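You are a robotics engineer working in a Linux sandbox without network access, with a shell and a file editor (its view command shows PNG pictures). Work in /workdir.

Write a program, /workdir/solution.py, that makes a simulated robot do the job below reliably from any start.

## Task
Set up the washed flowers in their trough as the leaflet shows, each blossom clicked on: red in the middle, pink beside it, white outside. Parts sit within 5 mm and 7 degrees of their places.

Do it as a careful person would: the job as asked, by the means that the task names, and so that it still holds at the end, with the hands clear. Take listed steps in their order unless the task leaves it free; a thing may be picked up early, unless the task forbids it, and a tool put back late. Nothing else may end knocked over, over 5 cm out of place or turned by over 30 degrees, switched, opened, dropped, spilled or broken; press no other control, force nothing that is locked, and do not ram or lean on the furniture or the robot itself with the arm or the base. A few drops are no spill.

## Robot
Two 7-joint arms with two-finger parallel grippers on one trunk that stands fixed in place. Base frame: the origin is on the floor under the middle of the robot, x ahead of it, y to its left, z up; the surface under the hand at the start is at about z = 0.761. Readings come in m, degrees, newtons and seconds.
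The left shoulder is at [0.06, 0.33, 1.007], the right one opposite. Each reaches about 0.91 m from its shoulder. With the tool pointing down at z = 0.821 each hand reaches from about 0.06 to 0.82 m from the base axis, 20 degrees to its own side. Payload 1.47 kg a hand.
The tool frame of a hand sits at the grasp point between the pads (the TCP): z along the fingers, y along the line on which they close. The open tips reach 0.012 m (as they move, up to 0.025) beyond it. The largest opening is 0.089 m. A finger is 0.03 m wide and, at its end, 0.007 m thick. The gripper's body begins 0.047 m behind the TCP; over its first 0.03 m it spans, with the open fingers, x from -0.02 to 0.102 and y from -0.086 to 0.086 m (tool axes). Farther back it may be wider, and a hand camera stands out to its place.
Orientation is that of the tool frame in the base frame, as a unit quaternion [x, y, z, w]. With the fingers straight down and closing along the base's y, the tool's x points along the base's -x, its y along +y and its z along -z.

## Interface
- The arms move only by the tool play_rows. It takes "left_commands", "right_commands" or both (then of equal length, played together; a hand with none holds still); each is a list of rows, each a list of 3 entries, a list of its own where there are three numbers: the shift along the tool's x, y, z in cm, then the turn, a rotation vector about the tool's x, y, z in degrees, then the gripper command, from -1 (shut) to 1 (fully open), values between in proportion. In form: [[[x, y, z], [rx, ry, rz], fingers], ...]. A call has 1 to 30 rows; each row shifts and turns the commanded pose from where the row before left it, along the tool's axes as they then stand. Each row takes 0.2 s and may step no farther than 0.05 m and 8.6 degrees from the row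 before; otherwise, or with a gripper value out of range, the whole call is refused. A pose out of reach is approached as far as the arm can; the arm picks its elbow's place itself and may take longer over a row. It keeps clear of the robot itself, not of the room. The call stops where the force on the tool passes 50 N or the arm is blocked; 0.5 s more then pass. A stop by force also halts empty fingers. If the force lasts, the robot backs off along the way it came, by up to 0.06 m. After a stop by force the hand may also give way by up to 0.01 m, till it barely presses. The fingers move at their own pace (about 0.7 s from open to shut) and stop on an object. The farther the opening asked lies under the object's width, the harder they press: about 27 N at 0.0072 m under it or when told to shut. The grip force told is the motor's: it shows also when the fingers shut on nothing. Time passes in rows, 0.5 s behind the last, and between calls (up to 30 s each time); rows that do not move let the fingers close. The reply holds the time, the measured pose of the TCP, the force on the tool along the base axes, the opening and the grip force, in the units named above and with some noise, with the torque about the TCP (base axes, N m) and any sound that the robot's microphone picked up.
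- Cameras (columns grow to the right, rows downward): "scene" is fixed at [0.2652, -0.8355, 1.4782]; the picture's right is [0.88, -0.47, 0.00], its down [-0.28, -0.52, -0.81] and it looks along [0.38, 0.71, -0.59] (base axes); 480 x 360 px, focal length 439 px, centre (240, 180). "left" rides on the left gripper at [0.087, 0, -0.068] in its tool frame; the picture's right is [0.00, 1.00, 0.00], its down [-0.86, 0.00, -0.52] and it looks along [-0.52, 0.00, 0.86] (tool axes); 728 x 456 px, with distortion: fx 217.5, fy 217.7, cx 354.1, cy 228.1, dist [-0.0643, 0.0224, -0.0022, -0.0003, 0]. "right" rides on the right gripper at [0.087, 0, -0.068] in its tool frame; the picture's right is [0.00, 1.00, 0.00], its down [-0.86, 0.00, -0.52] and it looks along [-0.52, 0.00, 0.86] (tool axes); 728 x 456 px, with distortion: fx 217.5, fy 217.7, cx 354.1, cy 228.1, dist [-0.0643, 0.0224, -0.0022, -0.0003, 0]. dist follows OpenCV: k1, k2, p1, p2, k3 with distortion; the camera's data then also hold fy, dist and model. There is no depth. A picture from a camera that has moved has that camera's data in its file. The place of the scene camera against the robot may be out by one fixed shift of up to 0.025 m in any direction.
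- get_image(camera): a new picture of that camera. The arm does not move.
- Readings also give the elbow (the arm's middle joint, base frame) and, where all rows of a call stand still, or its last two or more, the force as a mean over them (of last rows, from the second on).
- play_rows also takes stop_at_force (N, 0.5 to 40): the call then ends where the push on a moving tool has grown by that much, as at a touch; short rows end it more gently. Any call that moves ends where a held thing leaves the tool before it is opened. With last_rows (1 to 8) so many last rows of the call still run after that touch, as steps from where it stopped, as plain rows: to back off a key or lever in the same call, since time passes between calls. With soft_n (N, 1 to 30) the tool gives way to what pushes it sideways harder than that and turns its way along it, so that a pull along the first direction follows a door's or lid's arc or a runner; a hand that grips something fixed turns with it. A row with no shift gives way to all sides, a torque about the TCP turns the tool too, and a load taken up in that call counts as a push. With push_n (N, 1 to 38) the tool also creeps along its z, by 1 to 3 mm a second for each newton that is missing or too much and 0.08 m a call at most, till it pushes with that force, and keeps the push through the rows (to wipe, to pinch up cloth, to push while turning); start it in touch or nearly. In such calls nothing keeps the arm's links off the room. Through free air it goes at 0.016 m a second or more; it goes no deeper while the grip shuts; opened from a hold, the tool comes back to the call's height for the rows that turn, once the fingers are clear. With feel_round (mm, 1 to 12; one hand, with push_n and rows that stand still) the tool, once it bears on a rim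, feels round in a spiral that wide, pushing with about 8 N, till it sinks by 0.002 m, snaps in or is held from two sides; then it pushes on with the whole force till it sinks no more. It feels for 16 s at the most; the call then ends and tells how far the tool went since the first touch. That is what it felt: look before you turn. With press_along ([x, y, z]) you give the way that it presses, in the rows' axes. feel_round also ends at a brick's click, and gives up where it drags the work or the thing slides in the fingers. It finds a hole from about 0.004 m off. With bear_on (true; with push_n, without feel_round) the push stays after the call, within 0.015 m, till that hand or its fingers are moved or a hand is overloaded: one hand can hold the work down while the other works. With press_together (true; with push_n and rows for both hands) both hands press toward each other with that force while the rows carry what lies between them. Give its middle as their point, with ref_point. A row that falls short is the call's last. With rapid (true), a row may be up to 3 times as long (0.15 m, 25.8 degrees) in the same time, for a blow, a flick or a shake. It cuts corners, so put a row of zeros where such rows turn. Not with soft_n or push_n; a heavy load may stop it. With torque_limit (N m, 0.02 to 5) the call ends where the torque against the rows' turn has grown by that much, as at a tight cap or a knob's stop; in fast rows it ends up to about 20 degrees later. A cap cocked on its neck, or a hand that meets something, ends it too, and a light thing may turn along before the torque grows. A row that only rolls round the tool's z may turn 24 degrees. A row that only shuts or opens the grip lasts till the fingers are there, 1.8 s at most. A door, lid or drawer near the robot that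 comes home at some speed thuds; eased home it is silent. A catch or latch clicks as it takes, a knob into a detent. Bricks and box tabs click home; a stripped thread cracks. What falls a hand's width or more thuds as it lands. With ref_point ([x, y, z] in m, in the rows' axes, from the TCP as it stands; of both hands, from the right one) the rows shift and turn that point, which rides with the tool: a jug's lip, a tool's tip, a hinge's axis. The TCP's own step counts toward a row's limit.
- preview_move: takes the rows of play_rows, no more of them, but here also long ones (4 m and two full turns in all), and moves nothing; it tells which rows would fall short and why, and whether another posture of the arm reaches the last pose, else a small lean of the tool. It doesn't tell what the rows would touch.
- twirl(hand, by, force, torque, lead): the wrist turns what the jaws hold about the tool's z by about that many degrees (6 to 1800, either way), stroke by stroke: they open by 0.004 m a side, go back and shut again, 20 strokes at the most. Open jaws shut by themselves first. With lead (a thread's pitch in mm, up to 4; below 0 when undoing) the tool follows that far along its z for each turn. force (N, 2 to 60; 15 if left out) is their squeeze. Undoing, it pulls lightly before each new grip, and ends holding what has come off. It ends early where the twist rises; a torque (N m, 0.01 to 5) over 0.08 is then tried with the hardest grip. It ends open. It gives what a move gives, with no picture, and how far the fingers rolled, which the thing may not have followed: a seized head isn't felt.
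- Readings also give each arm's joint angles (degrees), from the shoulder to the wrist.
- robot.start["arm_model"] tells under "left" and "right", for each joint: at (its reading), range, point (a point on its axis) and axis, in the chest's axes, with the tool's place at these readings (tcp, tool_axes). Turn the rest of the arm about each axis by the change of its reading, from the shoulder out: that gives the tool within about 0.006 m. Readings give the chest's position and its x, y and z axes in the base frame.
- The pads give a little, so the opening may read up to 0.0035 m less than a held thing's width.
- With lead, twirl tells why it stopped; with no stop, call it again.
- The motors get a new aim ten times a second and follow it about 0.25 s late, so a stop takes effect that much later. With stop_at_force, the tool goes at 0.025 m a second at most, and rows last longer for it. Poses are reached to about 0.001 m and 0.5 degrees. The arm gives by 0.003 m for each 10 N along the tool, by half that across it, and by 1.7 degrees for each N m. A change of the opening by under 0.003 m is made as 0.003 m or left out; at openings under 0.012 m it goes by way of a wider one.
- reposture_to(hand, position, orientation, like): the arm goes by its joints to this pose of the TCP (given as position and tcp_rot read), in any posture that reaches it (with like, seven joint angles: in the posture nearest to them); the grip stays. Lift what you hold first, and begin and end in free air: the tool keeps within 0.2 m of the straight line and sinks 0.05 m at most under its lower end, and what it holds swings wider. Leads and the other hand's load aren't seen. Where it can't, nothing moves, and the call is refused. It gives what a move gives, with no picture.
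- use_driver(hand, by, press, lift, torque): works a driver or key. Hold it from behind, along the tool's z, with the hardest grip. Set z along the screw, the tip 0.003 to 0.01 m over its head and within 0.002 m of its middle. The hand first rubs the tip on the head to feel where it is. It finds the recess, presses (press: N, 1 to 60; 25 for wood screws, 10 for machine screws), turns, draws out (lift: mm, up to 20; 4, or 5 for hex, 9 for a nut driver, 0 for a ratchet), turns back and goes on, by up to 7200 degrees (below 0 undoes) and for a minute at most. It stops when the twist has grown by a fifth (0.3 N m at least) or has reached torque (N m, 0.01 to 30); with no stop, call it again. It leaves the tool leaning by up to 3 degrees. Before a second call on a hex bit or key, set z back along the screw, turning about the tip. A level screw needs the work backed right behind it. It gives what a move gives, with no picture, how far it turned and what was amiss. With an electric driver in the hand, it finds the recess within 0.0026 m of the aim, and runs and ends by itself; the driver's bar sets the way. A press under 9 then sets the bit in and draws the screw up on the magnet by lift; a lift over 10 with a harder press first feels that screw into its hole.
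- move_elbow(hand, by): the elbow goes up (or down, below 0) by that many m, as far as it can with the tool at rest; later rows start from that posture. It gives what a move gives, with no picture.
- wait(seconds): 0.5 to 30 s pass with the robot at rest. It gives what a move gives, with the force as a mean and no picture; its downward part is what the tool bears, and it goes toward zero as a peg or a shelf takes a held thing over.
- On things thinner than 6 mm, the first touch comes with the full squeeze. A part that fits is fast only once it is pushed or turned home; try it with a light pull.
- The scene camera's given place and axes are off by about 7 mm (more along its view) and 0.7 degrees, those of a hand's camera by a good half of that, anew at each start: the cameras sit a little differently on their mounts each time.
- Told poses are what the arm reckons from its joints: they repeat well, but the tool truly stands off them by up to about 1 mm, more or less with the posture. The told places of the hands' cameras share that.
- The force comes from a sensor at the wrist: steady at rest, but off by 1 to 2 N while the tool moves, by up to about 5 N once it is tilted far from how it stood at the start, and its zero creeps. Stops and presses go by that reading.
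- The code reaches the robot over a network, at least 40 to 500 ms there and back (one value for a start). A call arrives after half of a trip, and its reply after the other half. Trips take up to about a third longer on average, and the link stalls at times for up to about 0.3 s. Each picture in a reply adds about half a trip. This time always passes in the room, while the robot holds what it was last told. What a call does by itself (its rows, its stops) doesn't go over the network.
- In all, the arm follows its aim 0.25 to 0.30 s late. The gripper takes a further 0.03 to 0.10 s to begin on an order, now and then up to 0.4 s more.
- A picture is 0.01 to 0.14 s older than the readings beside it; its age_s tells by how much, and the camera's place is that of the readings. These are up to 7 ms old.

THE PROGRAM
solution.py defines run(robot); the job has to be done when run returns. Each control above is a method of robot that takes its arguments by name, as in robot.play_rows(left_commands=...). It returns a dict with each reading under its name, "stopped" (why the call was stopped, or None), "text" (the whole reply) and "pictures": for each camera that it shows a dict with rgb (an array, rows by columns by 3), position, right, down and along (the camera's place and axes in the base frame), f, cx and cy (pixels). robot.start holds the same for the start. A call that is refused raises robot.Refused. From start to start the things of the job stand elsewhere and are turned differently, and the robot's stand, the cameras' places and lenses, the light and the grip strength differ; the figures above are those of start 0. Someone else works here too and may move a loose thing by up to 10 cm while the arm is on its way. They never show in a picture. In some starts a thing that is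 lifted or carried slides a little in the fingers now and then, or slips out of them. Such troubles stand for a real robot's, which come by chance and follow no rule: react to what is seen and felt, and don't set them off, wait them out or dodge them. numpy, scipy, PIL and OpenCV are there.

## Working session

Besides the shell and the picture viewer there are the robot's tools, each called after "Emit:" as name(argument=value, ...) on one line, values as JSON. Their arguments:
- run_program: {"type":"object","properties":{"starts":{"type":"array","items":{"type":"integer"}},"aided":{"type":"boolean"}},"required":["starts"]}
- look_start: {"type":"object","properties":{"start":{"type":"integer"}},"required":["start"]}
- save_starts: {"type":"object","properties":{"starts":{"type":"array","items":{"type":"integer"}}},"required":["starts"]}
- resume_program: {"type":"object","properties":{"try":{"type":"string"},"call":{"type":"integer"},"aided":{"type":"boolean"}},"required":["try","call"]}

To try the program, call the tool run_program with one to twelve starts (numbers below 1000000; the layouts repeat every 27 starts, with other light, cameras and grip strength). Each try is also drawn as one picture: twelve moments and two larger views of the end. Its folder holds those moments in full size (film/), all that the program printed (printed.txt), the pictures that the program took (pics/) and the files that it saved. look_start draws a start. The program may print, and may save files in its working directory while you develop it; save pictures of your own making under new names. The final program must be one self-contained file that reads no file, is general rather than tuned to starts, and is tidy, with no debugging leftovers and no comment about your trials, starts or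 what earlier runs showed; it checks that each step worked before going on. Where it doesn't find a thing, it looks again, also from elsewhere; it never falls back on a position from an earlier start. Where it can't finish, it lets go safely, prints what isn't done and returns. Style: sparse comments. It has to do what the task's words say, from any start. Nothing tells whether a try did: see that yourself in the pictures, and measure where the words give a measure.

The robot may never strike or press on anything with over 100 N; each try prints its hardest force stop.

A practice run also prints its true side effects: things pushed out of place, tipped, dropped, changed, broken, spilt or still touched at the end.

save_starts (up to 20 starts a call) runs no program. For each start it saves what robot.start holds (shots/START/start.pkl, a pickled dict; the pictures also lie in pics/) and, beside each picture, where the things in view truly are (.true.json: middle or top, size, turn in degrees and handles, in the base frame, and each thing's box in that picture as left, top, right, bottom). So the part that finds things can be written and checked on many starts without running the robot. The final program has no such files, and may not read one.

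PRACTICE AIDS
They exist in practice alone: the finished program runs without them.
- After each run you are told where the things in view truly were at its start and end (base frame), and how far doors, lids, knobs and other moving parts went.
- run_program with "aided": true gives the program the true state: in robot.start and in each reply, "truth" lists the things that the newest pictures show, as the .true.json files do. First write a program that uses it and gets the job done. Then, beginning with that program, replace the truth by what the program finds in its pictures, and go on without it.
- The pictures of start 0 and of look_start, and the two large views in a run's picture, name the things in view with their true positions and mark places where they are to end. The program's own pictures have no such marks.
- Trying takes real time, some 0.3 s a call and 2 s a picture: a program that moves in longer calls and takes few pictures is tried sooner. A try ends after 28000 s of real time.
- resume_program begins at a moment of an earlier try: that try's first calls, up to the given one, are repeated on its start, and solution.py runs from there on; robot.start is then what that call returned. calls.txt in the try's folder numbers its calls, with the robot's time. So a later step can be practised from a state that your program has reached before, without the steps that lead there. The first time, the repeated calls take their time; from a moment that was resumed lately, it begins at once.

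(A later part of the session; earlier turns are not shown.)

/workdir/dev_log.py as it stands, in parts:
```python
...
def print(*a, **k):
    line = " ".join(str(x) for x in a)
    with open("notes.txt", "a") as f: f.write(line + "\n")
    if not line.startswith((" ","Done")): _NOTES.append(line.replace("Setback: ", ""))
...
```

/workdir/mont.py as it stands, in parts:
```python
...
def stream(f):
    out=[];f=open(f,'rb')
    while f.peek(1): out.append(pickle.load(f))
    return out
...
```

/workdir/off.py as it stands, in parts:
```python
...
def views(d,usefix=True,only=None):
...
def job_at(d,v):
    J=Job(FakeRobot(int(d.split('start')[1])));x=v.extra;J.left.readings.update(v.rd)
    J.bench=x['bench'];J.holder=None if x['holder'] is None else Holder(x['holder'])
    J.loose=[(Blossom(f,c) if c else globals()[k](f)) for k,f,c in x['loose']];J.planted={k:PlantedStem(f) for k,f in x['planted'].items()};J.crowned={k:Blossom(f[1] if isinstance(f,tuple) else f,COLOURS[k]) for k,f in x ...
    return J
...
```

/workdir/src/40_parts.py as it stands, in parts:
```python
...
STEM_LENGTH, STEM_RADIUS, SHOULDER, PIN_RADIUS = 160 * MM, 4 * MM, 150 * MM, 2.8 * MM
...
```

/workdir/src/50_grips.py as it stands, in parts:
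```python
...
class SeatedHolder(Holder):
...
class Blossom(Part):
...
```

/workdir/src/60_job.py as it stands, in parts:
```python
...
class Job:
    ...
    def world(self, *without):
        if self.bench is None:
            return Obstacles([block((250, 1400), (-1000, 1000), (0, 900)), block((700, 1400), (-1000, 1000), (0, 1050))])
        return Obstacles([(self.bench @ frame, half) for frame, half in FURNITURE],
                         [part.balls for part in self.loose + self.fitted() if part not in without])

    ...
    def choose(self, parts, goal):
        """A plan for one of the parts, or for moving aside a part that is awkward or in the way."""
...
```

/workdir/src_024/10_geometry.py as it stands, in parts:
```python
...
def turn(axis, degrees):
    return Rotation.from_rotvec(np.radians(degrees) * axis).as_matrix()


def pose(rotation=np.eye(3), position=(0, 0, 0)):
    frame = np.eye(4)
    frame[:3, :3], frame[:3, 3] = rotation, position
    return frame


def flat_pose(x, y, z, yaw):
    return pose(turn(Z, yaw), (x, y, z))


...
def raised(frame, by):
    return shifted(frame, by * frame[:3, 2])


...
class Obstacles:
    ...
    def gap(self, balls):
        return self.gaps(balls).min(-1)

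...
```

View /workdir/runs/029_start222/film.png

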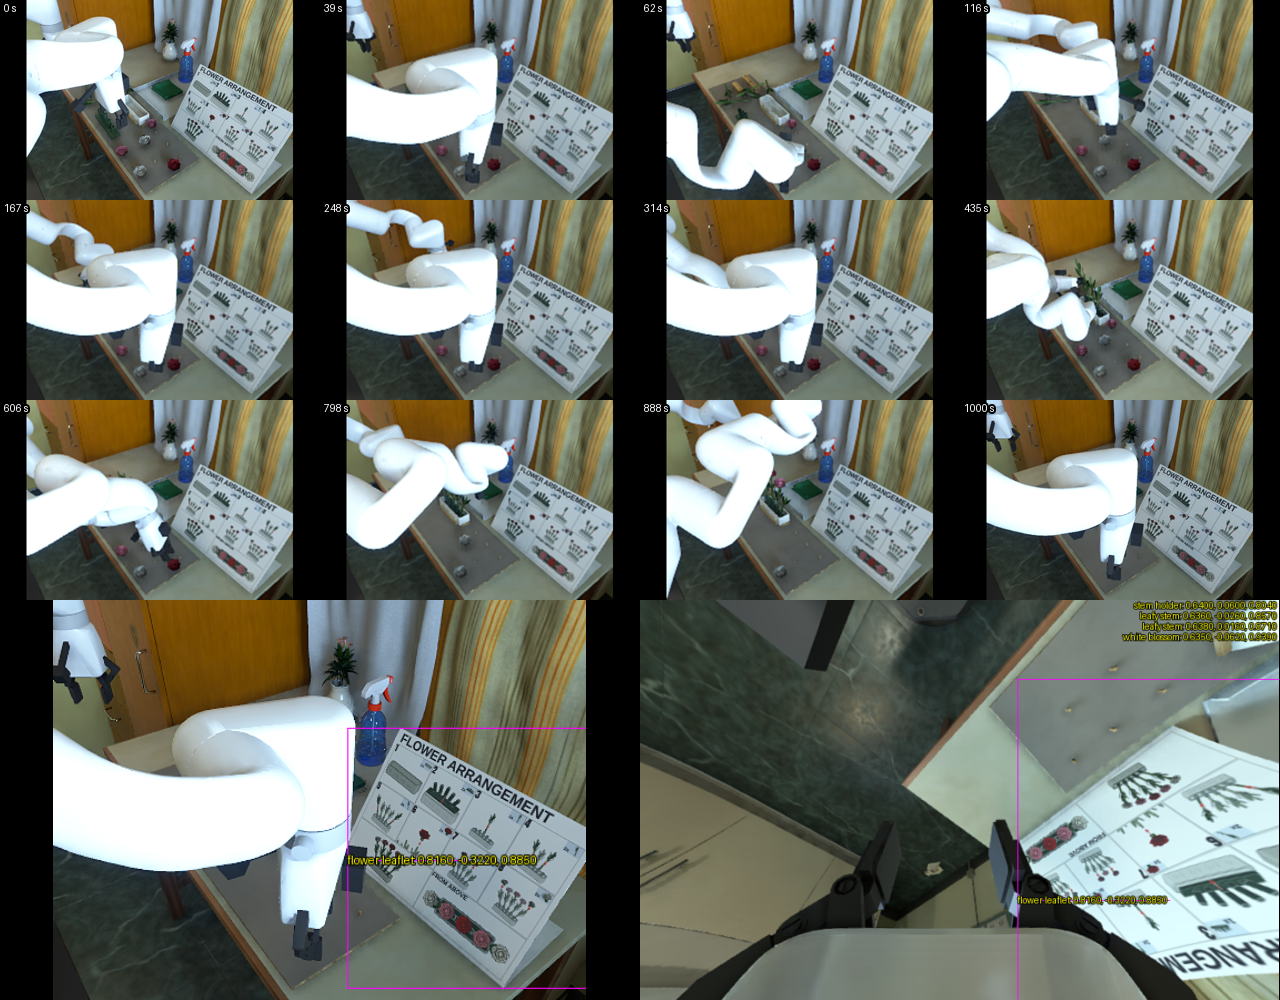

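```bash
cd /workdir && cat n.sh; grep -n -B22 -A6 "Setback" runs/029_start221/notes.txt | cut -c1-170; echo ------; grep -n -B26 -A3 "Setback" runs/029_start232/notes.txt | cut -c1-170; grep -c snap runs/029_*/notes.txt
```

```text
#!/bin/bash
# n.sh RUN [from-pattern] [lines]
awk '/^  \[/{printf "%s",substr($0,3);next}{print}' /workdir/runs/$1/notes.txt | sed -n "/${2:-.}/,\$p" | head -${3:-60} | cut -c1-230
143-Done: outer right stem.
144-  choose red blossom [50.7 -376.6 0.2 50.7 -376.6 27.2] right  [3.0 0.3 0.5] call 226
145-  [70r 602]
146-  [71r 609]
147-  fit52 socket [0.4 -0.1 1.0 -0.0 -0.0 0.0] 0.88 70,71
148-  [72r 617]
149-  took right red blossom 0.0353 tilt 15 tip [2.6 0.0 17.3] call 237
150-  [73l 640]
151-  [74l 650]
152-  fit53 socket [-1.1 -0.5 1.2 0.9 -0.1 -0.0] 0.77 73,74
153-  fit54 pin [0.4 -1.5 0.5 0.0 0.0 -0.0] 0.83 73,74
154-  stop r 658.5 touch  0.0443
155-  lower 3.5
156-  stop r 661.4 None snap 0.0443
157-  lower 2.2 12
158-Done: middle red blossom.
159-  choose pink blossom [-98.6 -213.6 -1.2 -98.6 -213.6 25.8] left  [3.2 0.9 0.7] call 250
160-  [75l 676]
161-  [76l 684]
162-  fit55 socket [0.0 0.0 0.0 0.0 0.0 0.0] 0.00 75x,76x
163-  [77l 696]
164-  fit56 socket [0.0 0.0 0.0 0.0 0.0 0.0] 0.00 75x,76x,77x
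165:Setback: the pink blossom is not where it was seen.
166-  [78l 719]
167-  [79l 724]
168-  [80l 729]
169-  [81l 732]
170-  [82l 735]
171-  [83l 742]
------
113-  fit46 stem [-0.0 -0.6 0.6 0.1 1.2 0.0] 0.81 57,58
114-  [59l 410]
115-  fit47 stem [-0.3 0.3 -0.2 -0.5 -0.0 0.0] 0.68 59
116-  took left stem 0.0082 tilt 74 tip [3.4 0.0 36.0] call 189
117-  [60l 426]
118-  [61r 436]
119-  fit48 foot [-0.0 -0.7 -0.8 1.3 -1.5 0.0] 0.95 60,61
120-  fit49 holder [-0.1 1.8 0.0 0.1 0.0 0.2] 0.68 60,61
121-  [62l 439]
122-  [63r 439]
123-  fit50 foot [0.2 0.2 0.1 -0.3 -1.1 0.0] 0.97 62,63
124-  fit51 holder [0.2 0.1 -0.4 0.2 0.1 0.1] 0.69 62,63
125-  lower 19.4
126-  lower 18.8
127-  [64l 450]
128-  [65r 450]
129-  fit52 planted [-0.2 2.0 -0.4 0.4 0.0 0.0] 0.81 64,65
130-Done: outer left stem.
131-  choose stem [115.9 196.3 -4.6 -31.2 140.8 25.0] left ASIDE [3.8 2.3 0.5] call 207
132-  [66l 463]
133-  [67l 472]
134-  fit53 stem [-0.3 1.1 0.1 0.3 0.1 0.0] 0.85 66,67
135-  [68l 477]
136-  fit54 stem [-1.1 -0.4 -1.2 0.3 -1.1 0.0] 0.62 68
137-  took left stem 0.0082 tilt 90 tip [6.0 0.0 156.0] call 220
138-  stop l 486.9 the held thing left the tool  0.0
139:Setback: the stem slipped out of the fingers.
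140-  [69l 499]
141-  [70l 504]
142-  [71l 507]
runs/029_start221/notes.txt:5
runs/029_start222/notes.txt:5
runs/029_start223/notes.txt:5
runs/029_start224/notes.txt:5
runs/029_start225/notes.txt:5
runs/029_start226/notes.txt:5
runs/029_start227/notes.txt:5
runs/029_start228/notes.txt:5
runs/029_start229/notes.txt:5
runs/029_start230/notes.txt:5
runs/029_start231/notes.txt:5
runs/029_start232/notes.txt:5
```

```bash
cd /workdir && python mont.py 029_start222 102 103; cat src/20_arm.py
```

```text
# ---------------------------------------------------------------- arms

FULL_OPENING, SLIM_OPENING = 0.0888, 0.013
LENS = np.array([0.087, 0.0, -0.068])
SIGHT = unit([-0.26, 0, 0.97])
LINK_RADII = [0.115, 0.095] + [0.072] * 7
NO_BALLS = np.zeros((0, 4))
ROOMY = 0.06  # with less room than this the hand is steered row by row
ELBOW_DRIFTS = np.outer((-14, 14), (1, 0, -1, 0, 0, 0, 0))


def tip_reach(opening):
    """How far the finger tips stand beyond the TCP; the fingers swing on 55 mm links."""
    return np.sqrt(0.055 ** 2 - (opening / 2 - 0.009) ** 2) - 0.030


def finger_balls(opening):
    half, tip, balls = opening / 2 / MM, tip_reach(opening) / MM, []
    for side in (-1, 1):
        balls += [(x, side * (half + 3.5), tip - back, 3.5) for x in np.linspace(-13, 13, 6) for back in (3, 8)]
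        balls += [(x, side * (half + 6.5), tip - back, 6.5) for x in (-10, 0, 10) for back in (15, 25, 36)]
        balls += [(0, side * (half + out), tip - back, 11) for out, back in ((11, 52), (23, 66), (34, 76))]
    return np.array(balls) * MM


BODY_BALLS = MM * np.array(
    [(x, y, -55, 9) for x in (-14, 14) for y in (-42, -21, 0, 21, 42)]
    + [(0, y, -75, 27) for y in (-25, 0, 25)] + [(0, y, -110, 34) for y in (-16, 16)]
    + [(0, 0, z, 46) for z in (-150, -200, -250)] + [(-40, 0, z, 22) for z in (-88, -106)]
    + [(94, y, -79, 19) for y in (-8, 8)] + [(50, 0, -108, 10), (68, 0, -96, 10)], float)


def hand_balls(opening):
    return np.vstack([finger_balls(opening), BODY_BALLS])


def leg(a, b):
    return np.linspace(a, b, int(np.abs(b - a).max() / 3) + 3)


class Kinematics:
    def __init__(self, start, side):
        model = start["arm_model"][side]
        chest = pose(np.array(start["chest axes"]).T, start["chest position"])
        self.zero, self.range = np.array(model["at"]), np.array(model["range"])
        self.points = apply(chest, model["point"])
        self.axes = unit(np.array(model["axis"]) @ chest[:3, :3].T)
        self.tool = chest @ pose(np.array(model["tool_axes"]).T, model["tcp"])

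    def forward(self, joints):
        """Tool frames, joint points and joint axes for rows of joint angles."""
        change = np.radians(np.atleast_2d(joints) - self.zero)
        frames = np.tile(np.eye(4), (len(change), 1, 1))
        points, axes = [], []
        for by, point, axis in zip(change.T, self.points, self.axes):
            points.append(frames[:, :3, :3] @ point + frames[:, :3, 3])
            axes.append(frames[:, :3, :3] @ axis)
            cross, by = np.cross(np.eye(3), axis), by[:, None, None]
            link = np.tile(np.eye(4), (len(change), 1, 1))
            link[:, :3, :3] += np.sin(by) * cross + (1 - np.cos(by)) * (cross @ cross)
            link[:, :3, 3] = point - link[:, :3, :3] @ point
            frames = frames @ link
        return frames @ self.tool, np.stack(points, 1), np.stack(axes, 1)

    def solve(self, targets, seeds, rounds=30):
        """Joint angles for the targets, and each posture's strain (infinite where it fails)."""
        targets, joints = np.array(targets), np.array(seeds, float)
        for _ in range(rounds):
            frames, points, axes = self.forward(joints)
            twist = Rotation.from_matrix(targets[:, :3, :3] @ frames[:, :3, :3].transpose(0, 2, 1)).as_rotvec()
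            error = np.hstack([4 * (targets[:, :3, 3] - frames[:, :3, 3]), twist])
            effect = np.concatenate([4 * np.cross(axes, frames[:, None, :3, 3] - points), axes], 2)
            square = effect.transpose(0, 2, 1) @ effect
            step = np.degrees(effect @ np.linalg.solve(square + 2e-3 * np.eye(6), error[..., None]))[..., 0]
            joints += step / np.maximum(1, np.abs(step).max(1, keepdims=True) / 25)
        middle = self.range.mean(1)
        joints = (joints - middle + 180) % 360 - 180 + middle
        room = np.minimum(joints - self.range[:, 0], self.range[:, 1] - joints).min(1)
        agility = np.sqrt(np.maximum(np.linalg.eigvalsh(square)[:, 0], 0))
        elbow = points[:, 3, 2] - points[:, 0, 2]
        strain = (np.maximum(0, 25 - room) / 15 + np.maximum(0, 0.25 - agility) * 10
                  + np.maximum(0, 0.2 - elbow) * 6 + np.maximum(0, 55 - joints[:, 3]) / 20)
        return joints, np.where((norm(error, axis=1) < 2e-3) & (room > 5) & (agility > 0.06), strain, np.inf)

    def postures(self, targets):
        """Solves each target from several elbow and wrist postures; one row for each target."""
        targets = np.array(targets)
        way = targets[:, :3, 3] - 0.25 * targets[:, :3, 2] - self.points[0]
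        heading = np.degrees(np.arctan2(way[:, 1], way[:, 0])) * np.sign(self.axes[0, 2])
        arms = [(0, 10, 0), (-50, 35, 50), (50, 30, -50), (60, -30, -60)]
        wrists = [(0, 60, 0), (0, 60, 170), (90, 50, 90), (-90, 50, -90)]
        seeds = np.tile(np.array([(*a, 105, *w) for a in arms for w in wrists], float), (len(targets), 1, 1))
        seeds[..., 0] += heading[:, None]
        joints, strain = self.solve(np.repeat(targets, seeds.shape[1], 0), seeds.reshape(-1, 7))
        strain = strain + np.abs(joints[:, 2]) / 150 + np.where(joints[:, 5] < 8, np.inf, 0)
        return joints.reshape(seeds.shape), strain.reshape(seeds.shape[:2])

    def balls(self, joints, carried):
        """The arm and what its tool frame carries, for rows of joint angles."""
        frames, points, _ = self.forward(joints)
        links = np.concatenate([np.linspace(points[:, 1], points[:, 3], 4, axis=1),
                                np.linspace(points[:, 3], points[:, 5], 6, axis=1)[:, 1:]], 1)
        return np.concatenate([moved_balls(frames, carried), np.insert(links, 3, LINK_RADII, axis=2)], 1)


class Arm:
    def __init__(self, robot, side, readings):
        self.robot, self.side, self.readings = robot, side, readings
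        self.kinematics = Kinematics(robot.start, side)
        self.aim = self.frame
        self.opening = self.width
        self.lens_fix = np.eye(4)
        self.mounts = []
        self.tint = np.ones(3, np.float32)
        self.held = self.grasp = self.other = None
        self.claim = NO_BALLS
        self.heard = ""

    def reading(self, name):
        return np.array(self.readings[f"{self.side}_{name}"], float)

    @property
    def frame(self):
        return pose(Rotation.from_quat(self.reading("tcp_rot")).as_matrix(), self.reading("position"))

    @property
    def mount(self):
        """The camera's told place in the tool frame."""
        middle = np.median(self.mounts, 0)
        return pose(Rotation.from_matrix(middle[:3, :3]).as_matrix(), middle[:3, 3])

    @property
    def joints(self):
        return self.reading("joint angles")

    @property
    def width(self):
        return float(self.reading("width"))

    def balls(self, joints=None, opening=None):
        carried = hand_balls(opening or self.width)
        if self.held:
            carried = np.vstack([carried, moved_balls(self.grasp, self.held.shape)])
        return self.kinematics.balls(self.joints if joints is None else joints, carried)

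    def space(self):
        """What the other arm has to keep out of."""
        return grown(np.vstack([self.balls()[0], self.claim]), 0.01)

    def hold(self, part, frame):
        self.held, self.grasp = part, inverse(self.aim) @ frame

    @property
    def load(self):
        return self.aim @ self.grasp

    def height_over(self, seat):
        """How far the held part truly stands over the seat."""
        return step_between(seat, self.frame @ self.grasp)[0][2]

    def check_hold(self):
        if self.held and (self.width < self.held.widths[0] or "left the tool" in str(self.readings.get("stopped"))):
            name, self.held = self.held.name, None
            raise Setback(f"the {name} slipped out of the fingers")

    def call(self, control, **arguments):
        try:
            return control(**arguments)
        except self.robot.Refused as refusal:
            self.aim = self.frame
            raise Setback(f"the robot refused a call ({refusal})")

    def look(self):
        view = View(self.call(self.robot.get_image, camera=self.side)["pictures"][self.side], self)
        self.mounts.append(view.mount)
        return view

    def play(self, rows, **options):
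        reply = self.call(self.robot.play_rows, **{f"{self.side}_commands": rows}, **options)
        self.note(reply, reply["stopped"] or "push_n" in options)

    def note(self, reply, off_course):
        self.readings.update(reply)
        self.heard += str(reply.get("heard", ""))
        if off_course:
            self.aim = self.frame
        self.check_hold()

    def row(self, shift=(0, 0, 0), twist=(0, 0, 0)):
        fingers = float(np.clip(2 * self.opening / FULL_OPENING - 1, -1, 1))
        return [[100 * float(v) for v in shift], [float(v) for v in twist], fingers]

    def grip(self, opening):
        if opening != self.opening:
            self.opening = opening
            self.play([self.row()] * 2)

    def release(self, opening):
        """Takes off any push, opens the fingers and draws back."""
        if norm(step_between(self.frame, self.aim)[0]) > 2 * MM:
            self.line(self.frame, 4 * MM)
        self.grip(opening)
        self.line(raised(self.aim, -0.05), 0.01)
        self.claim = NO_BALLS

    def trace(self, frames, **options):
        """Moves the tool through the frames, one a row; False if it is stopped on the way."""
        for batch in batches(frames, 30):
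            rows = [self.row(*step_between(a, b)) for a, b in zip([self.aim, *batch], batch)]
            self.aim = batch[-1]
            self.play(rows, **options)
            if self.readings["stopped"]:
                return False
        shift, twist = step_between(self.frame, self.aim)
        short = max(norm(shift) / MM, norm(twist))
        if short > 4 and norm(self.reading("contact_force")) < 5:
            self.aim = self.frame
            if short > 12:
                raise Setback(f"the {self.side} arm fell short")
        return True

    def line(self, target, pace=0.02, **options):
        """Moves straight to the target, by `pace` metres a row."""
        shift, twist = step_between(self.aim, target)
        count = int(max(norm(shift) / pace, norm(twist) / 5)) + 1
        return self.trace(nudged(self.aim, np.linspace(0, [*shift / MM, *twist], count + 1)[1:]), **options)

    def carry(self, frame, pace, **options):
        """Moves the held part straight to the frame."""
        return self.line(frame @ inverse(self.grasp), pace, **options)

    def feel(self, direction, millimetres, force):
        """Presses along the direction, feeling round for a hole."""
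        self.play([self.row()] * 5, push_n=force, feel_round=millimetres, press_along=(direction @ self.aim[:3, :3]).tolist())

    def reachable(self, targets, world, margin=0.012, opening=None):
        """The best clear posture for each target, and its cost."""
        joints, cost = self.kinematics.postures(targets)
        cost = cost + (np.abs(joints - self.joints) @ [1, 1, 1, 1, 1, 1, 0.4]) / 350
        for batch in batches(np.argwhere(np.isfinite(cost)), 200):
            batch = tuple(batch.T)
            cost[batch] += np.where(world.gap(self.balls(joints[batch], opening)) > margin, 0, np.inf)
        best = cost.argmin(1)
        return joints[np.arange(len(best)), best], cost.min(1)

    def gaps(self, joints, world):
        """How far each ball stays from the world and from the other arm, for rows of joint angles."""
        return world.plus(*grown(self.other.balls(), 0.01)).gaps(self.balls(joints))

    def hand_room(self, joints, world):
        return self.gaps(joints, world)[:, :-len(LINK_RADII)].min(1)

    def route(self, goal, world):
        """Joint-space waypoints from here to the goal, or None: the shortest clear way over scattered stops."""
        @cache
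        def clear(a, b):
            path = leg(stops[a], stops[b])
            return all((self.gaps(part, world) > wanted).all() for part in (path[len(path) // 8::4], path))

        stops, random = np.array([self.joints, goal]), np.random.default_rng(0)
        wanted = np.minimum(0.018, self.gaps(stops, world).min(0) - 0.002)
        if clear(0, 1):
            return stops
        seeds = np.tile(np.linspace(*stops, 3), (50, 1))
        targets = self.kinematics.forward(seeds)[0]
        targets[:, :3, 3] += np.linspace(0.04, 0.24, 150)[:, None] * random.uniform((-1.2, -0.8, -0.3), (0.3, 0.8, 1.4), (150, 3))
        detours = np.clip(self.kinematics.solve(targets, seeds, 12)[0], *(self.kinematics.range + [6, -6]).T)
        stops = np.vstack([stops, detours[(self.gaps(detours, world) > wanted).all(1)]])
        places = self.kinematics.forward(stops)[0][:, :3, 3]
        lengths = cdist(places, places) + cdist(stops, stops) * MM + 0.1
        if self.held:  # a load is best carried low and well over the table
            drops = [min(1, world.ranges(place - 0.06 * X, -Z[None])[0]) for place in places]
            lengths += np.add.outer(drops, drops) / 2
        for _ in range(400):
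            onward, way = dijkstra(lengths, indices=1, return_predecessors=True)[1], [0]
            if onward[0] < 0:
                break
            while way[-1] != 1:
                way.append(onward[way[-1]])
            barred = next((pair for pair in zip(way, way[1:]) if not clear(*pair)), None)
            if not barred:
                return stops[way]
            lengths[barred] = lengths[barred[::-1]] = np.inf
            lengths[barred, :] += 0.05
        return None

    def creep(self, path, world, fix):
        """Steers the tool along a joint-space path, the slower the less room it has."""
        frames = self.kinematics.forward(path)[0]
        sweep = norm(np.diff(self.balls(path)[:, :-len(LINK_RADII), :3], axis=0), axis=2).max(1)
        twist = np.array([norm(step_between(a, b)[1]) for a, b in zip(frames, frames[1:])])
        pace = np.clip(self.hand_room(path[1:], world) / 2, 5 * MM, 0.035)
        rows = np.r_[0, np.cumsum(np.maximum(sweep / pace, twist / 7))]
        marks = np.linspace(0, rows[-1], int(rows[-1]) + 2)
        frames = self.kinematics.forward(np.transpose([np.interp(marks, rows, joint) for joint in path.T]))[0] @ fix
        shift, twist = step_between(frames[0], self.aim)
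        return self.trace(nudged(frames, np.linspace([*shift / MM, *twist], 0, len(frames)))[1:])

    def swing(self, path, world, fix):
        """Covers a roomy path by the joints, in pieces that are nearly straight and stay roomy at any elbow place."""
        frames = self.kinematics.forward(np.linspace(self.joints, path[-1], 9))[0] @ fix
        bulge = frames[:, :3, 3] - np.linspace(frames[0, :3, 3], frames[-1, :3, 3], 9)
        ends = [path[-1], *self.kinematics.solve([frames[-1]] * 2, path[-1] + ELBOW_DRIFTS, 8)[0]]
        if (norm(bulge, axis=1).max() < 0.1 and bulge[:, 2].min() > -0.03
                and all(self.hand_room(leg(self.joints, end), world).min() > 0.8 * ROOMY for end in ends)):
            with suppress(self.robot.Refused):
                return self.reposture(path[-1], frames[-1])
        if len(path) < 12:
            return self.creep(path, world, fix)
        return self.swing(path[:len(path) // 2 + 1], world, fix) and self.swing(path[len(path) // 2:], world, fix)

    def reposture(self, joints, target):
        reply = self.robot.reposture_to(hand=self.side, position=target[:3, 3].tolist(), like=joints.tolist(),
                                        orientation=Rotation.from_matrix(target[:3, :3]).as_quat().tolist())
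        self.aim = target
        self.note(reply, reply["stopped"])
        return not reply["stopped"]

    def travel(self, target, joints, world):
        """Goes to the target in the given posture; False if there is no clear way."""
        stops = self.route(joints, world)
        if stops is None:
            return False
        path = np.vstack([leg(a, b) for a, b in zip(stops, stops[1:])])
        fix = inverse(self.kinematics.forward(joints)[0][0]) @ target
        room = self.hand_room(path, world)
        roomy, first = ndimage.binary_opening(np.minimum(room[:-1], room[1:]) > ROOMY, np.ones(8)), 0
        for swinging, steps in groupby(roomy):
            last = first + len(list(steps))
            if not (self.swing if swinging else self.creep)(path[first:last + 1], world, fix):
                raise Setback(f"the {self.side} arm was stopped on its way")
            first = last
        self.aim = self.frame
        return True


def viewpoint(target, distance, heading, lean):
    """A tool frame that shows the target above the fingers; `lean` tips the tool forward."""
    rotation = turn(Z, heading) @ DOWN @ turn(Y, -lean)
    return pose(rotation, target - rotation @ (LENS + distance * SIGHT))
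```

View /workdir/v/a.png

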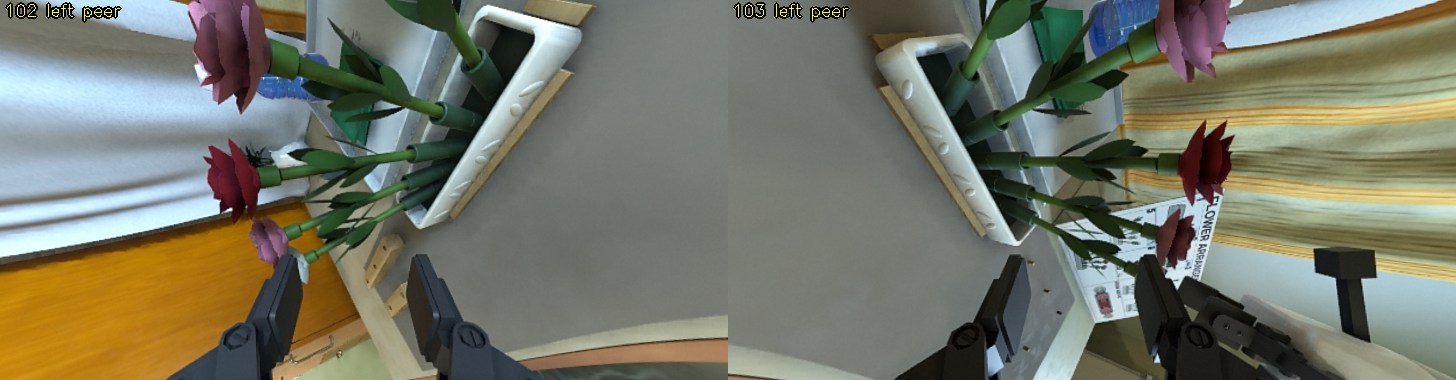

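```bash
cd /workdir && cat ds.py | head -40; ls runs/024_start211; cat > t51.py <<'EOF'
from ds import *
from multiprocessing import Pool
def one(a):
    d,seed=a
    L=stream(f'runs/{d}/log2.pkl');i=next(i for i,e in enumerate(L) if len(e['extra']['planted'])==5)
    v=views(d,only={i})[i];J=job_at(d,v);J.holder=SeatedHolder(J.holder.frame);r=np.random.default_rng(seed);out=[]
    for k in range(14):
        J.loose=[]
        while True:
            kind=r.choice([0,56,180]);x,y=r.uniform(-.12,.2),r.uniform(-.25,.2)
            z=0 if x<.065 else -.004 if (x>.085 and -.12<y<.15) else -.008
            f=J.bench@flat_pose(x,y,z+{0:0,56:.006,180:.039}[kind],r.uniform(0,360))@pose(turn(Y,kind))
            b=Blossom(f,'red');W=J.world();W.boxes=[q for n,q in enumerate(W.boxes) if n not in(0,1,20)]
            if W.gap(b.balls)>-.001 and (k%2 or x>.03): break
        J.loose=[b]
        try: p=J.choose([b],raised(J.planted[0].frame,SHOULDER));s=f'ok{"A"*p.aside}{p.slack}'
        except Setback: s='FAIL'
        out.append(f'{kind}@{x*100:.0f},{y*100:.0f}:{s}')
    return d,J.bench[:2,3].round(2),out
if __name__=='__main__':
    for d,b,o in Pool(2).map(one,[(f'029_start{n}',n) for n in (221,223,226,229,230,225)],1): print(d,b,' '.join(o))
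EOF
time timeout 570 python t51.py
```

```text
from raw import *
import os
def cases(d):
    F=pickle.load(open(f'runs/{d}/fits.pkl','rb'));L=stream(f'runs/{d}/log2.pkl')
    S=[(i,f) for i,f in enumerate(F) if f['name']=='socket' and f['spread'][0]==3 and f['views'] and L[f['views'][0]]['tag'][0]=='peer']
    V=views(d,only={i for _,f in S for i in f['views']})
    for i,f in S:
        W=[V[k] for k in f['views']];J=job_at(d,W[-1])
        part=min((p for p in J.loose if isinstance(p,Blossom)),key=lambda p:norm(along(p.frame,20)-along(f['guess'],20)))
        for v in W: v.hiders=J.world(part)
        T=[[np.array(t['centre']) for t in v.truth or [] if t['name']==part.name] for v in W]
        T=[min(t,key=lambda c:norm(c-along(part.frame,20))) if t else None for t in T]
        ok=[t for t in T if t is not None]
        yield i,f,W,J,part,(ok[-1] if ok else None)
DS=[d for d in sorted(os.listdir('runs')) if d[:3] in('019','020','023','028') and os.path.exists(f'runs/{d}/fits.pkl')]
calls.txt
film
film.png
pics
printed.txt
solution.py
029_start221 [0.64 0.09] 180@6,-23:okA0 0@13,0:ok0 0@4,17:ok0 56@10,16:ok0 0@12,-0:ok0 56@-5,-24:ok0 56@6,14:okA0 180@3,-15:okA0 180@5,13:FAIL 0@14,6:ok0 56@12,-1:ok1.5 180@-7,4:okA0 56@7,17:FAIL 180@-7,13:okA0
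029_start223 [0.55 0.08] 56@17,19:ok5 56@-9,13:ok0 0@18,-5:ok0 180@-6,17:okA0 0@13,-1:ok0 0@-7,-10:ok0 0@18,-5:ok0 56@-11,-4:ok0 180@5,-24:okA0 0@7,-23:ok0 180@5,-21:okA0 0@0,-16:ok0 0@11,10:ok0 0@14,0:ok0
029_start226 [ 0.7  -0.08] 180@10,18:okA0 0@13,4:FAIL 0@6,8:FAIL 56@-4,-23:ok0 0@10,19:ok0 56@-8,-4:ok0 56@9,-9:FAIL 180@-11,-14:okA0 56@15,2:ok1.5 0@-9,8:ok0 0@12,-5:ok0 56@-10,13:ok0 0@15,-5:ok0 180@-11,-10:okA0
029_start229 [0.58 0.13] 180@4,12:okA0 180@19,19:okA0 0@13,2:ok0 180@5,-15:okA0 180@14,-8:okA0 0@-2,-14:ok0 0@13,-1:ok0 0@-3,16:ok0 0@13,-4:ok0 56@-6,-21:ok0 56@3,15:okA0 56@-9,17:ok0 0@3,-25:ok0 0@17,-7:ok0
029_start230 [0.69 0.07] 0@14,18:ok0 56@-10,5:okA0 56@10,6:okA5 0@-7,-6:ok0 56@17,20:ok0 0@1,12:ok0 56@5,16:okA0 180@7,-16:okA1.5 56@9,-7:FAIL 0@4,-24:ok0 0@6,6:FAIL 0@-9,19:ok0 0@12,8:ok0 180@-11,4:okA0
029_start225 [ 0.58 -0.04] 56@9,16:ok0 180@-10,-13:okA0 0@15,-9:ok0 56@-9,-14:ok0 56@15,-8:ok0 56@-7,-14:ok0 0@6,3:ok5 180@-6,1:okA0 56@11,4:ok5 56@16,-7:okA0 0@5,-23:ok0 180@-11,-17:okA0 56@14,10:ok0 0@-12,-9:ok0
real	0m44.699s
user	1m25.937s
sys	0m0.213s
```

```bash
cd /workdir && cat src/10_geometry.py src/35_calib.py; cat src/*.py > solution.py; python lint.py | grep -v "undefined top"; cp solution.py final_030.py; rm -rf src_030; cp -r src src_030; grep -n "open(\|pickle\|truth\|print(" solution.py
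```

```text
"""Builds the flower arrangement: holder into the trough, five stems, then five blossoms."""
from contextlib import suppress
from functools import cache, cached_property, partial
from itertools import combinations, groupby, product

import cv2
import numpy as np
from scipy import ndimage
from scipy.optimize import least_squares
from scipy.sparse.csgraph import dijkstra
from scipy.spatial.distance import cdist
from scipy.spatial.transform import Rotation

MM, FAR = 0.001, 0.2
X, Y, Z = np.eye(3)
DOWN = np.diag([-1.0, 1.0, -1.0])
norm = np.linalg.norm


class Setback(Exception):
    """A step did not work out; it may be tried again."""


SETBACKS = Setback, ValueError, IndexError  # the fits raise the latter two on pictures that show too little


# ---------------------------------------------------------------- geometry

def unit(v):
    v = np.asarray(v, float)
    return v / np.maximum(norm(v, axis=-1, keepdims=True), 1e-12)


def across(v, axis):
    return v - np.sum(v * axis, -1, keepdims=True) * axis


def angle(a, b):
    return np.degrees(np.arccos(np.clip(unit(a) @ unit(b), -1, 1)))


def turn(axis, degrees):
    return Rotation.from_rotvec(np.radians(degrees) * axis).as_matrix()


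def pose(rotation=np.eye(3), position=(0, 0, 0)):
    frame = np.eye(4)
    frame[:3, :3], frame[:3, 3] = rotation, position
    return frame


def flat_pose(x, y, z, yaw):
    return pose(turn(Z, yaw), (x, y, z))


def axis_pose(position, axis, towards=X):
    """A frame with its z along the axis and its x as near to `towards` as can be."""
    z = unit(axis)
    x = across(towards, z)
    x = unit(x if norm(x) > 0.05 else across(np.roll(towards, 1), z))
    return pose(np.column_stack([x, np.cross(z, x), z]), position)


def inverse(frame):
    return pose(frame[:3, :3].T, -frame[:3, :3].T @ frame[:3, 3])


def apply(frame, points):
    origin = frame[:3, 3] if frame.ndim == 2 else frame[..., None, :3, 3]
    return np.asarray(points, float) @ np.swapaxes(frame[..., :3, :3], -1, -2) + origin


def shifted(frame, by):
    return pose(frame[:3, :3], frame[:3, 3] + by)


def nudged(frame, steps):
    """Moves a frame along its own axes; a step is three millimetres and three degrees."""
    steps = np.asarray(steps, float)
    moves = np.tile(np.eye(4), (*steps.shape[:-1], 1, 1))
    moves.reshape(-1, 4, 4)[:, :3, :3] = Rotation.from_rotvec(steps.reshape(-1, 6)[:, 3:], degrees=True).as_matrix()
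    moves[..., :3, 3] = steps[..., :3] * MM
    return frame @ moves


def raised(frame, by):
    return shifted(frame, by * frame[:3, 2])


def step_between(a, b):
    change = inverse(a) @ b
    return change[:3, 3], Rotation.from_matrix(change[:3, :3]).as_rotvec(degrees=True)


def balls_along(a, b, radius, count):
    return np.column_stack([np.linspace(a, b, count), np.full(count, radius)])


def moved_balls(frames, balls):
    centres = apply(frames, balls[:, :3])
    return np.concatenate([centres, np.broadcast_to(balls[:, 3:], (*centres.shape[:-1], 1))], -1)


def grown(balls, by):
    return balls + [0, 0, 0, by]


def batches(items, size=4000):
    return (items[first:first + size] for first in range(0, len(items), size))


class Obstacles:
    """Boxes (frame, half sizes) and groups of balls (x, y, z, radius)."""

    def __init__(self, boxes=(), groups=()):
        self.boxes, self.groups = list(boxes), list(groups)

    def around(self, point, radius):
        """Only the obstacles that come within the radius of the point."""
        ball = np.array([(*point, radius)])
        return Obstacles([box for box in self.boxes if Obstacles([box]).gap(ball) < 0],
                         [group for group in self.groups if Obstacles(groups=[group]).gap(ball) < 0])

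    def padded(self, by):
        return Obstacles(self.boxes, [grown(group, by) for group in self.groups])

    def plus(self, *groups):
        return Obstacles(self.boxes, [*self.groups, *groups])

    def gaps(self, balls):
        """How far each of the balls stays from the obstacles, up to FAR."""
        flat = balls.reshape(-1, 4)
        gap = np.full(len(flat), FAR)
        for frame, half in self.boxes:
            outside = np.abs(apply(inverse(frame), flat[:, :3]).T) - half[:, None]
            gap = np.minimum(gap, norm(np.maximum(outside, 0), axis=0) + np.minimum(outside.max(0), 0) - flat[:, 3])
        for group in self.groups:
            middle = group[:, :3].mean(0)
            size = (norm(group[:, :3] - middle, axis=1) + group[:, 3]).max()
            for near in batches(np.flatnonzero(norm(flat[:, :3] - middle, axis=1) - size - flat[:, 3] < gap)):
                gap[near] = np.minimum(gap[near], (cdist(flat[near, :3], group[:, :3]) - group[:, 3]).min(1) - flat[near, 3])
        return gap.reshape(balls.shape[:-1])

    def gap(self, balls):
        return self.gaps(balls).min(-1)

    def ranges(self, eye, rays):
        """How far each ray gets from the eye."""
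        ranges = np.full(len(rays), 9.0)
        for group in self.groups:
            centres = group[:, :3] - eye
            grazing = np.sqrt(np.abs((centres ** 2).sum(1) - group[:, 3] ** 2))
            for batch in batches(np.arange(len(rays))):
                ahead = rays[batch] @ centres.T
                ranges[batch] = np.minimum(ranges[batch], np.where(ahead > grazing, ahead, 9).min(1))
        for frame, half in self.boxes:
            start, way = apply(inverse(frame), eye), frame[:3, :3].T @ rays.T + 1e-12
            middle, spread = -start[:, None] / way, half[:, None] / np.abs(way)
            enter, leave = (middle - spread).max(0), (middle + spread).min(0)
            ranges = np.minimum(ranges, np.where((enter > 0) & (enter < leave), enter, 9))
        return ranges

    def hide(self, eye, points):
        return self.ranges(eye, unit(points - eye)) < norm(points - eye, axis=-1) - 4 * MM


# ---------------------------------------------------------------- camera calibration

def finger_outline(opening):
    tip, half, edges = tip_reach(opening) / MM, opening / 2 / MM, []
    for side in (-1, 1):
        pad, back = side * (half + 0.3), side * (half + 6.65)
        edges += [edge((16, back, tip - 4), (16, back, tip - 13), side * Y, 6),
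                  edge((14.7, pad + side * 2.4, tip - 1.35), (14.7, pad + side * 4.7, tip - 1.35), X + Z, 4),
                  edge((10, pad, tip - 1.1), (-10, pad, tip - 1.1), -side * Y, 10),
                  edge((-14.7, pad, tip - 6), (-14.7, pad, tip - 30), -side * Y, 10)]
    return np.vstack(edges) * [[MM], [1], [1]]


def matched_bearings(views):
    sift, features, pairs = cv2.SIFT_create(1200, contrastThreshold=0.012), [], []
    for view in views:
        points, marks = sift.detectAndCompute(view.rgb.mean(2).astype(np.uint8), np.uint8(view.clear > 0))
        if len(points) > 10:
            features.append((view, view.bearings([np.subtract(p.pt, 0.25) for p in points]), marks))
    for (first, a, marks_a), (second, b, marks_b) in combinations(features, 2):
        matches = [(m.queryIdx, m.trainIdx) for m, rival in cv2.BFMatcher().knnMatch(marks_a, marks_b, k=2)
                   if m.distance < 0.8 * rival.distance]
        if len(matches) > 5 and norm(first.position - second.position) > 0.03:
            i, j = np.transpose(matches)
            pairs.append((first, a[i], second, b[j]))
    return pairs


def calibrate(arm, views):
    """Finds how the camera sits on its mount: its place from the fingers, its turn from the scene."""
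    mount = arm.mount
    arm.lens_fix = np.eye(4)
    step, seen = fit_tracings([Tracing(view, view.frame, moved_edges(view.tool, finger_outline(view.opening)), "black")
                               for view in views if view.opening > 0.015], [4, 4, 8, 0.3, 0.3, 0.3], (12, 6, 3, 2))
    if np.hstack(seen).mean() < 0.6:
        raise Setback(f"the {arm.side} camera does not show its fingers clearly")
    arm.lens_fix = inverse(nudged(np.eye(4), step))
    pivot = pose(position=apply(inverse(mount @ arm.lens_fix), (0.005, 0, 0.008)))
    pairs = matched_bearings(views)

    def turned(twist):
        return arm.lens_fix @ nudged(pivot, [0, 0, 0, *twist]) @ inverse(pivot)

    def misses(twist):
        fix, out = turned(twist), []
        for first, a, second, b in pairs:
            one, two = first.told @ fix, second.told @ fix
            a, b, base = a @ one[:3, :3].T, b @ two[:3, :3].T, unit(two[:3, 3] - one[:3, 3])
            out.append(first.focal[0] * (np.cross(base, a) * b).sum(1)
                       / np.hypot(norm(np.cross(base, a), axis=1), norm(np.cross(base, b), axis=1)))
        return np.concatenate(out + [2 * twist])

    twist = np.zeros(3)
    for gate, scale in ((5, 1.5), (2, 0.5)):
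        near = np.abs(misses(twist)) < gate
        twist = least_squares(lambda t: misses(t)[near], twist, loss="cauchy", f_scale=scale).x
    arm.lens_fix = turned(twist)


def balance(arm, views, bench):
    """Takes the grey board as the camera's neutral colour."""
    spots = apply(bench, [(x, y, 0) for x in np.linspace(-0.17, 0.05, 15) for y in np.linspace(-0.36, 0.36, 45)])
    colours = np.vstack([view.at("rgb", spots)[view.at("clear", spots) > 0.99] for view in views]) + 1
    arm.tint = np.median(colours / colours.mean(1, keepdims=True), 0).astype(np.float32)
    for view in views:
        view.forget_colours()


unused []
long [] 1944
[]
1733:                    print(f"While clearing the {arm.side} hand, {setback}.")
1921:                    print(f"Done: {name}.")
1924:                print(f"Setback: {setback}.")
1935:                print(f"While withdrawing, {setback}.")
1943:    print(f"Not done: {', '.join(left)}." if left else "The flowers are set up.")
```

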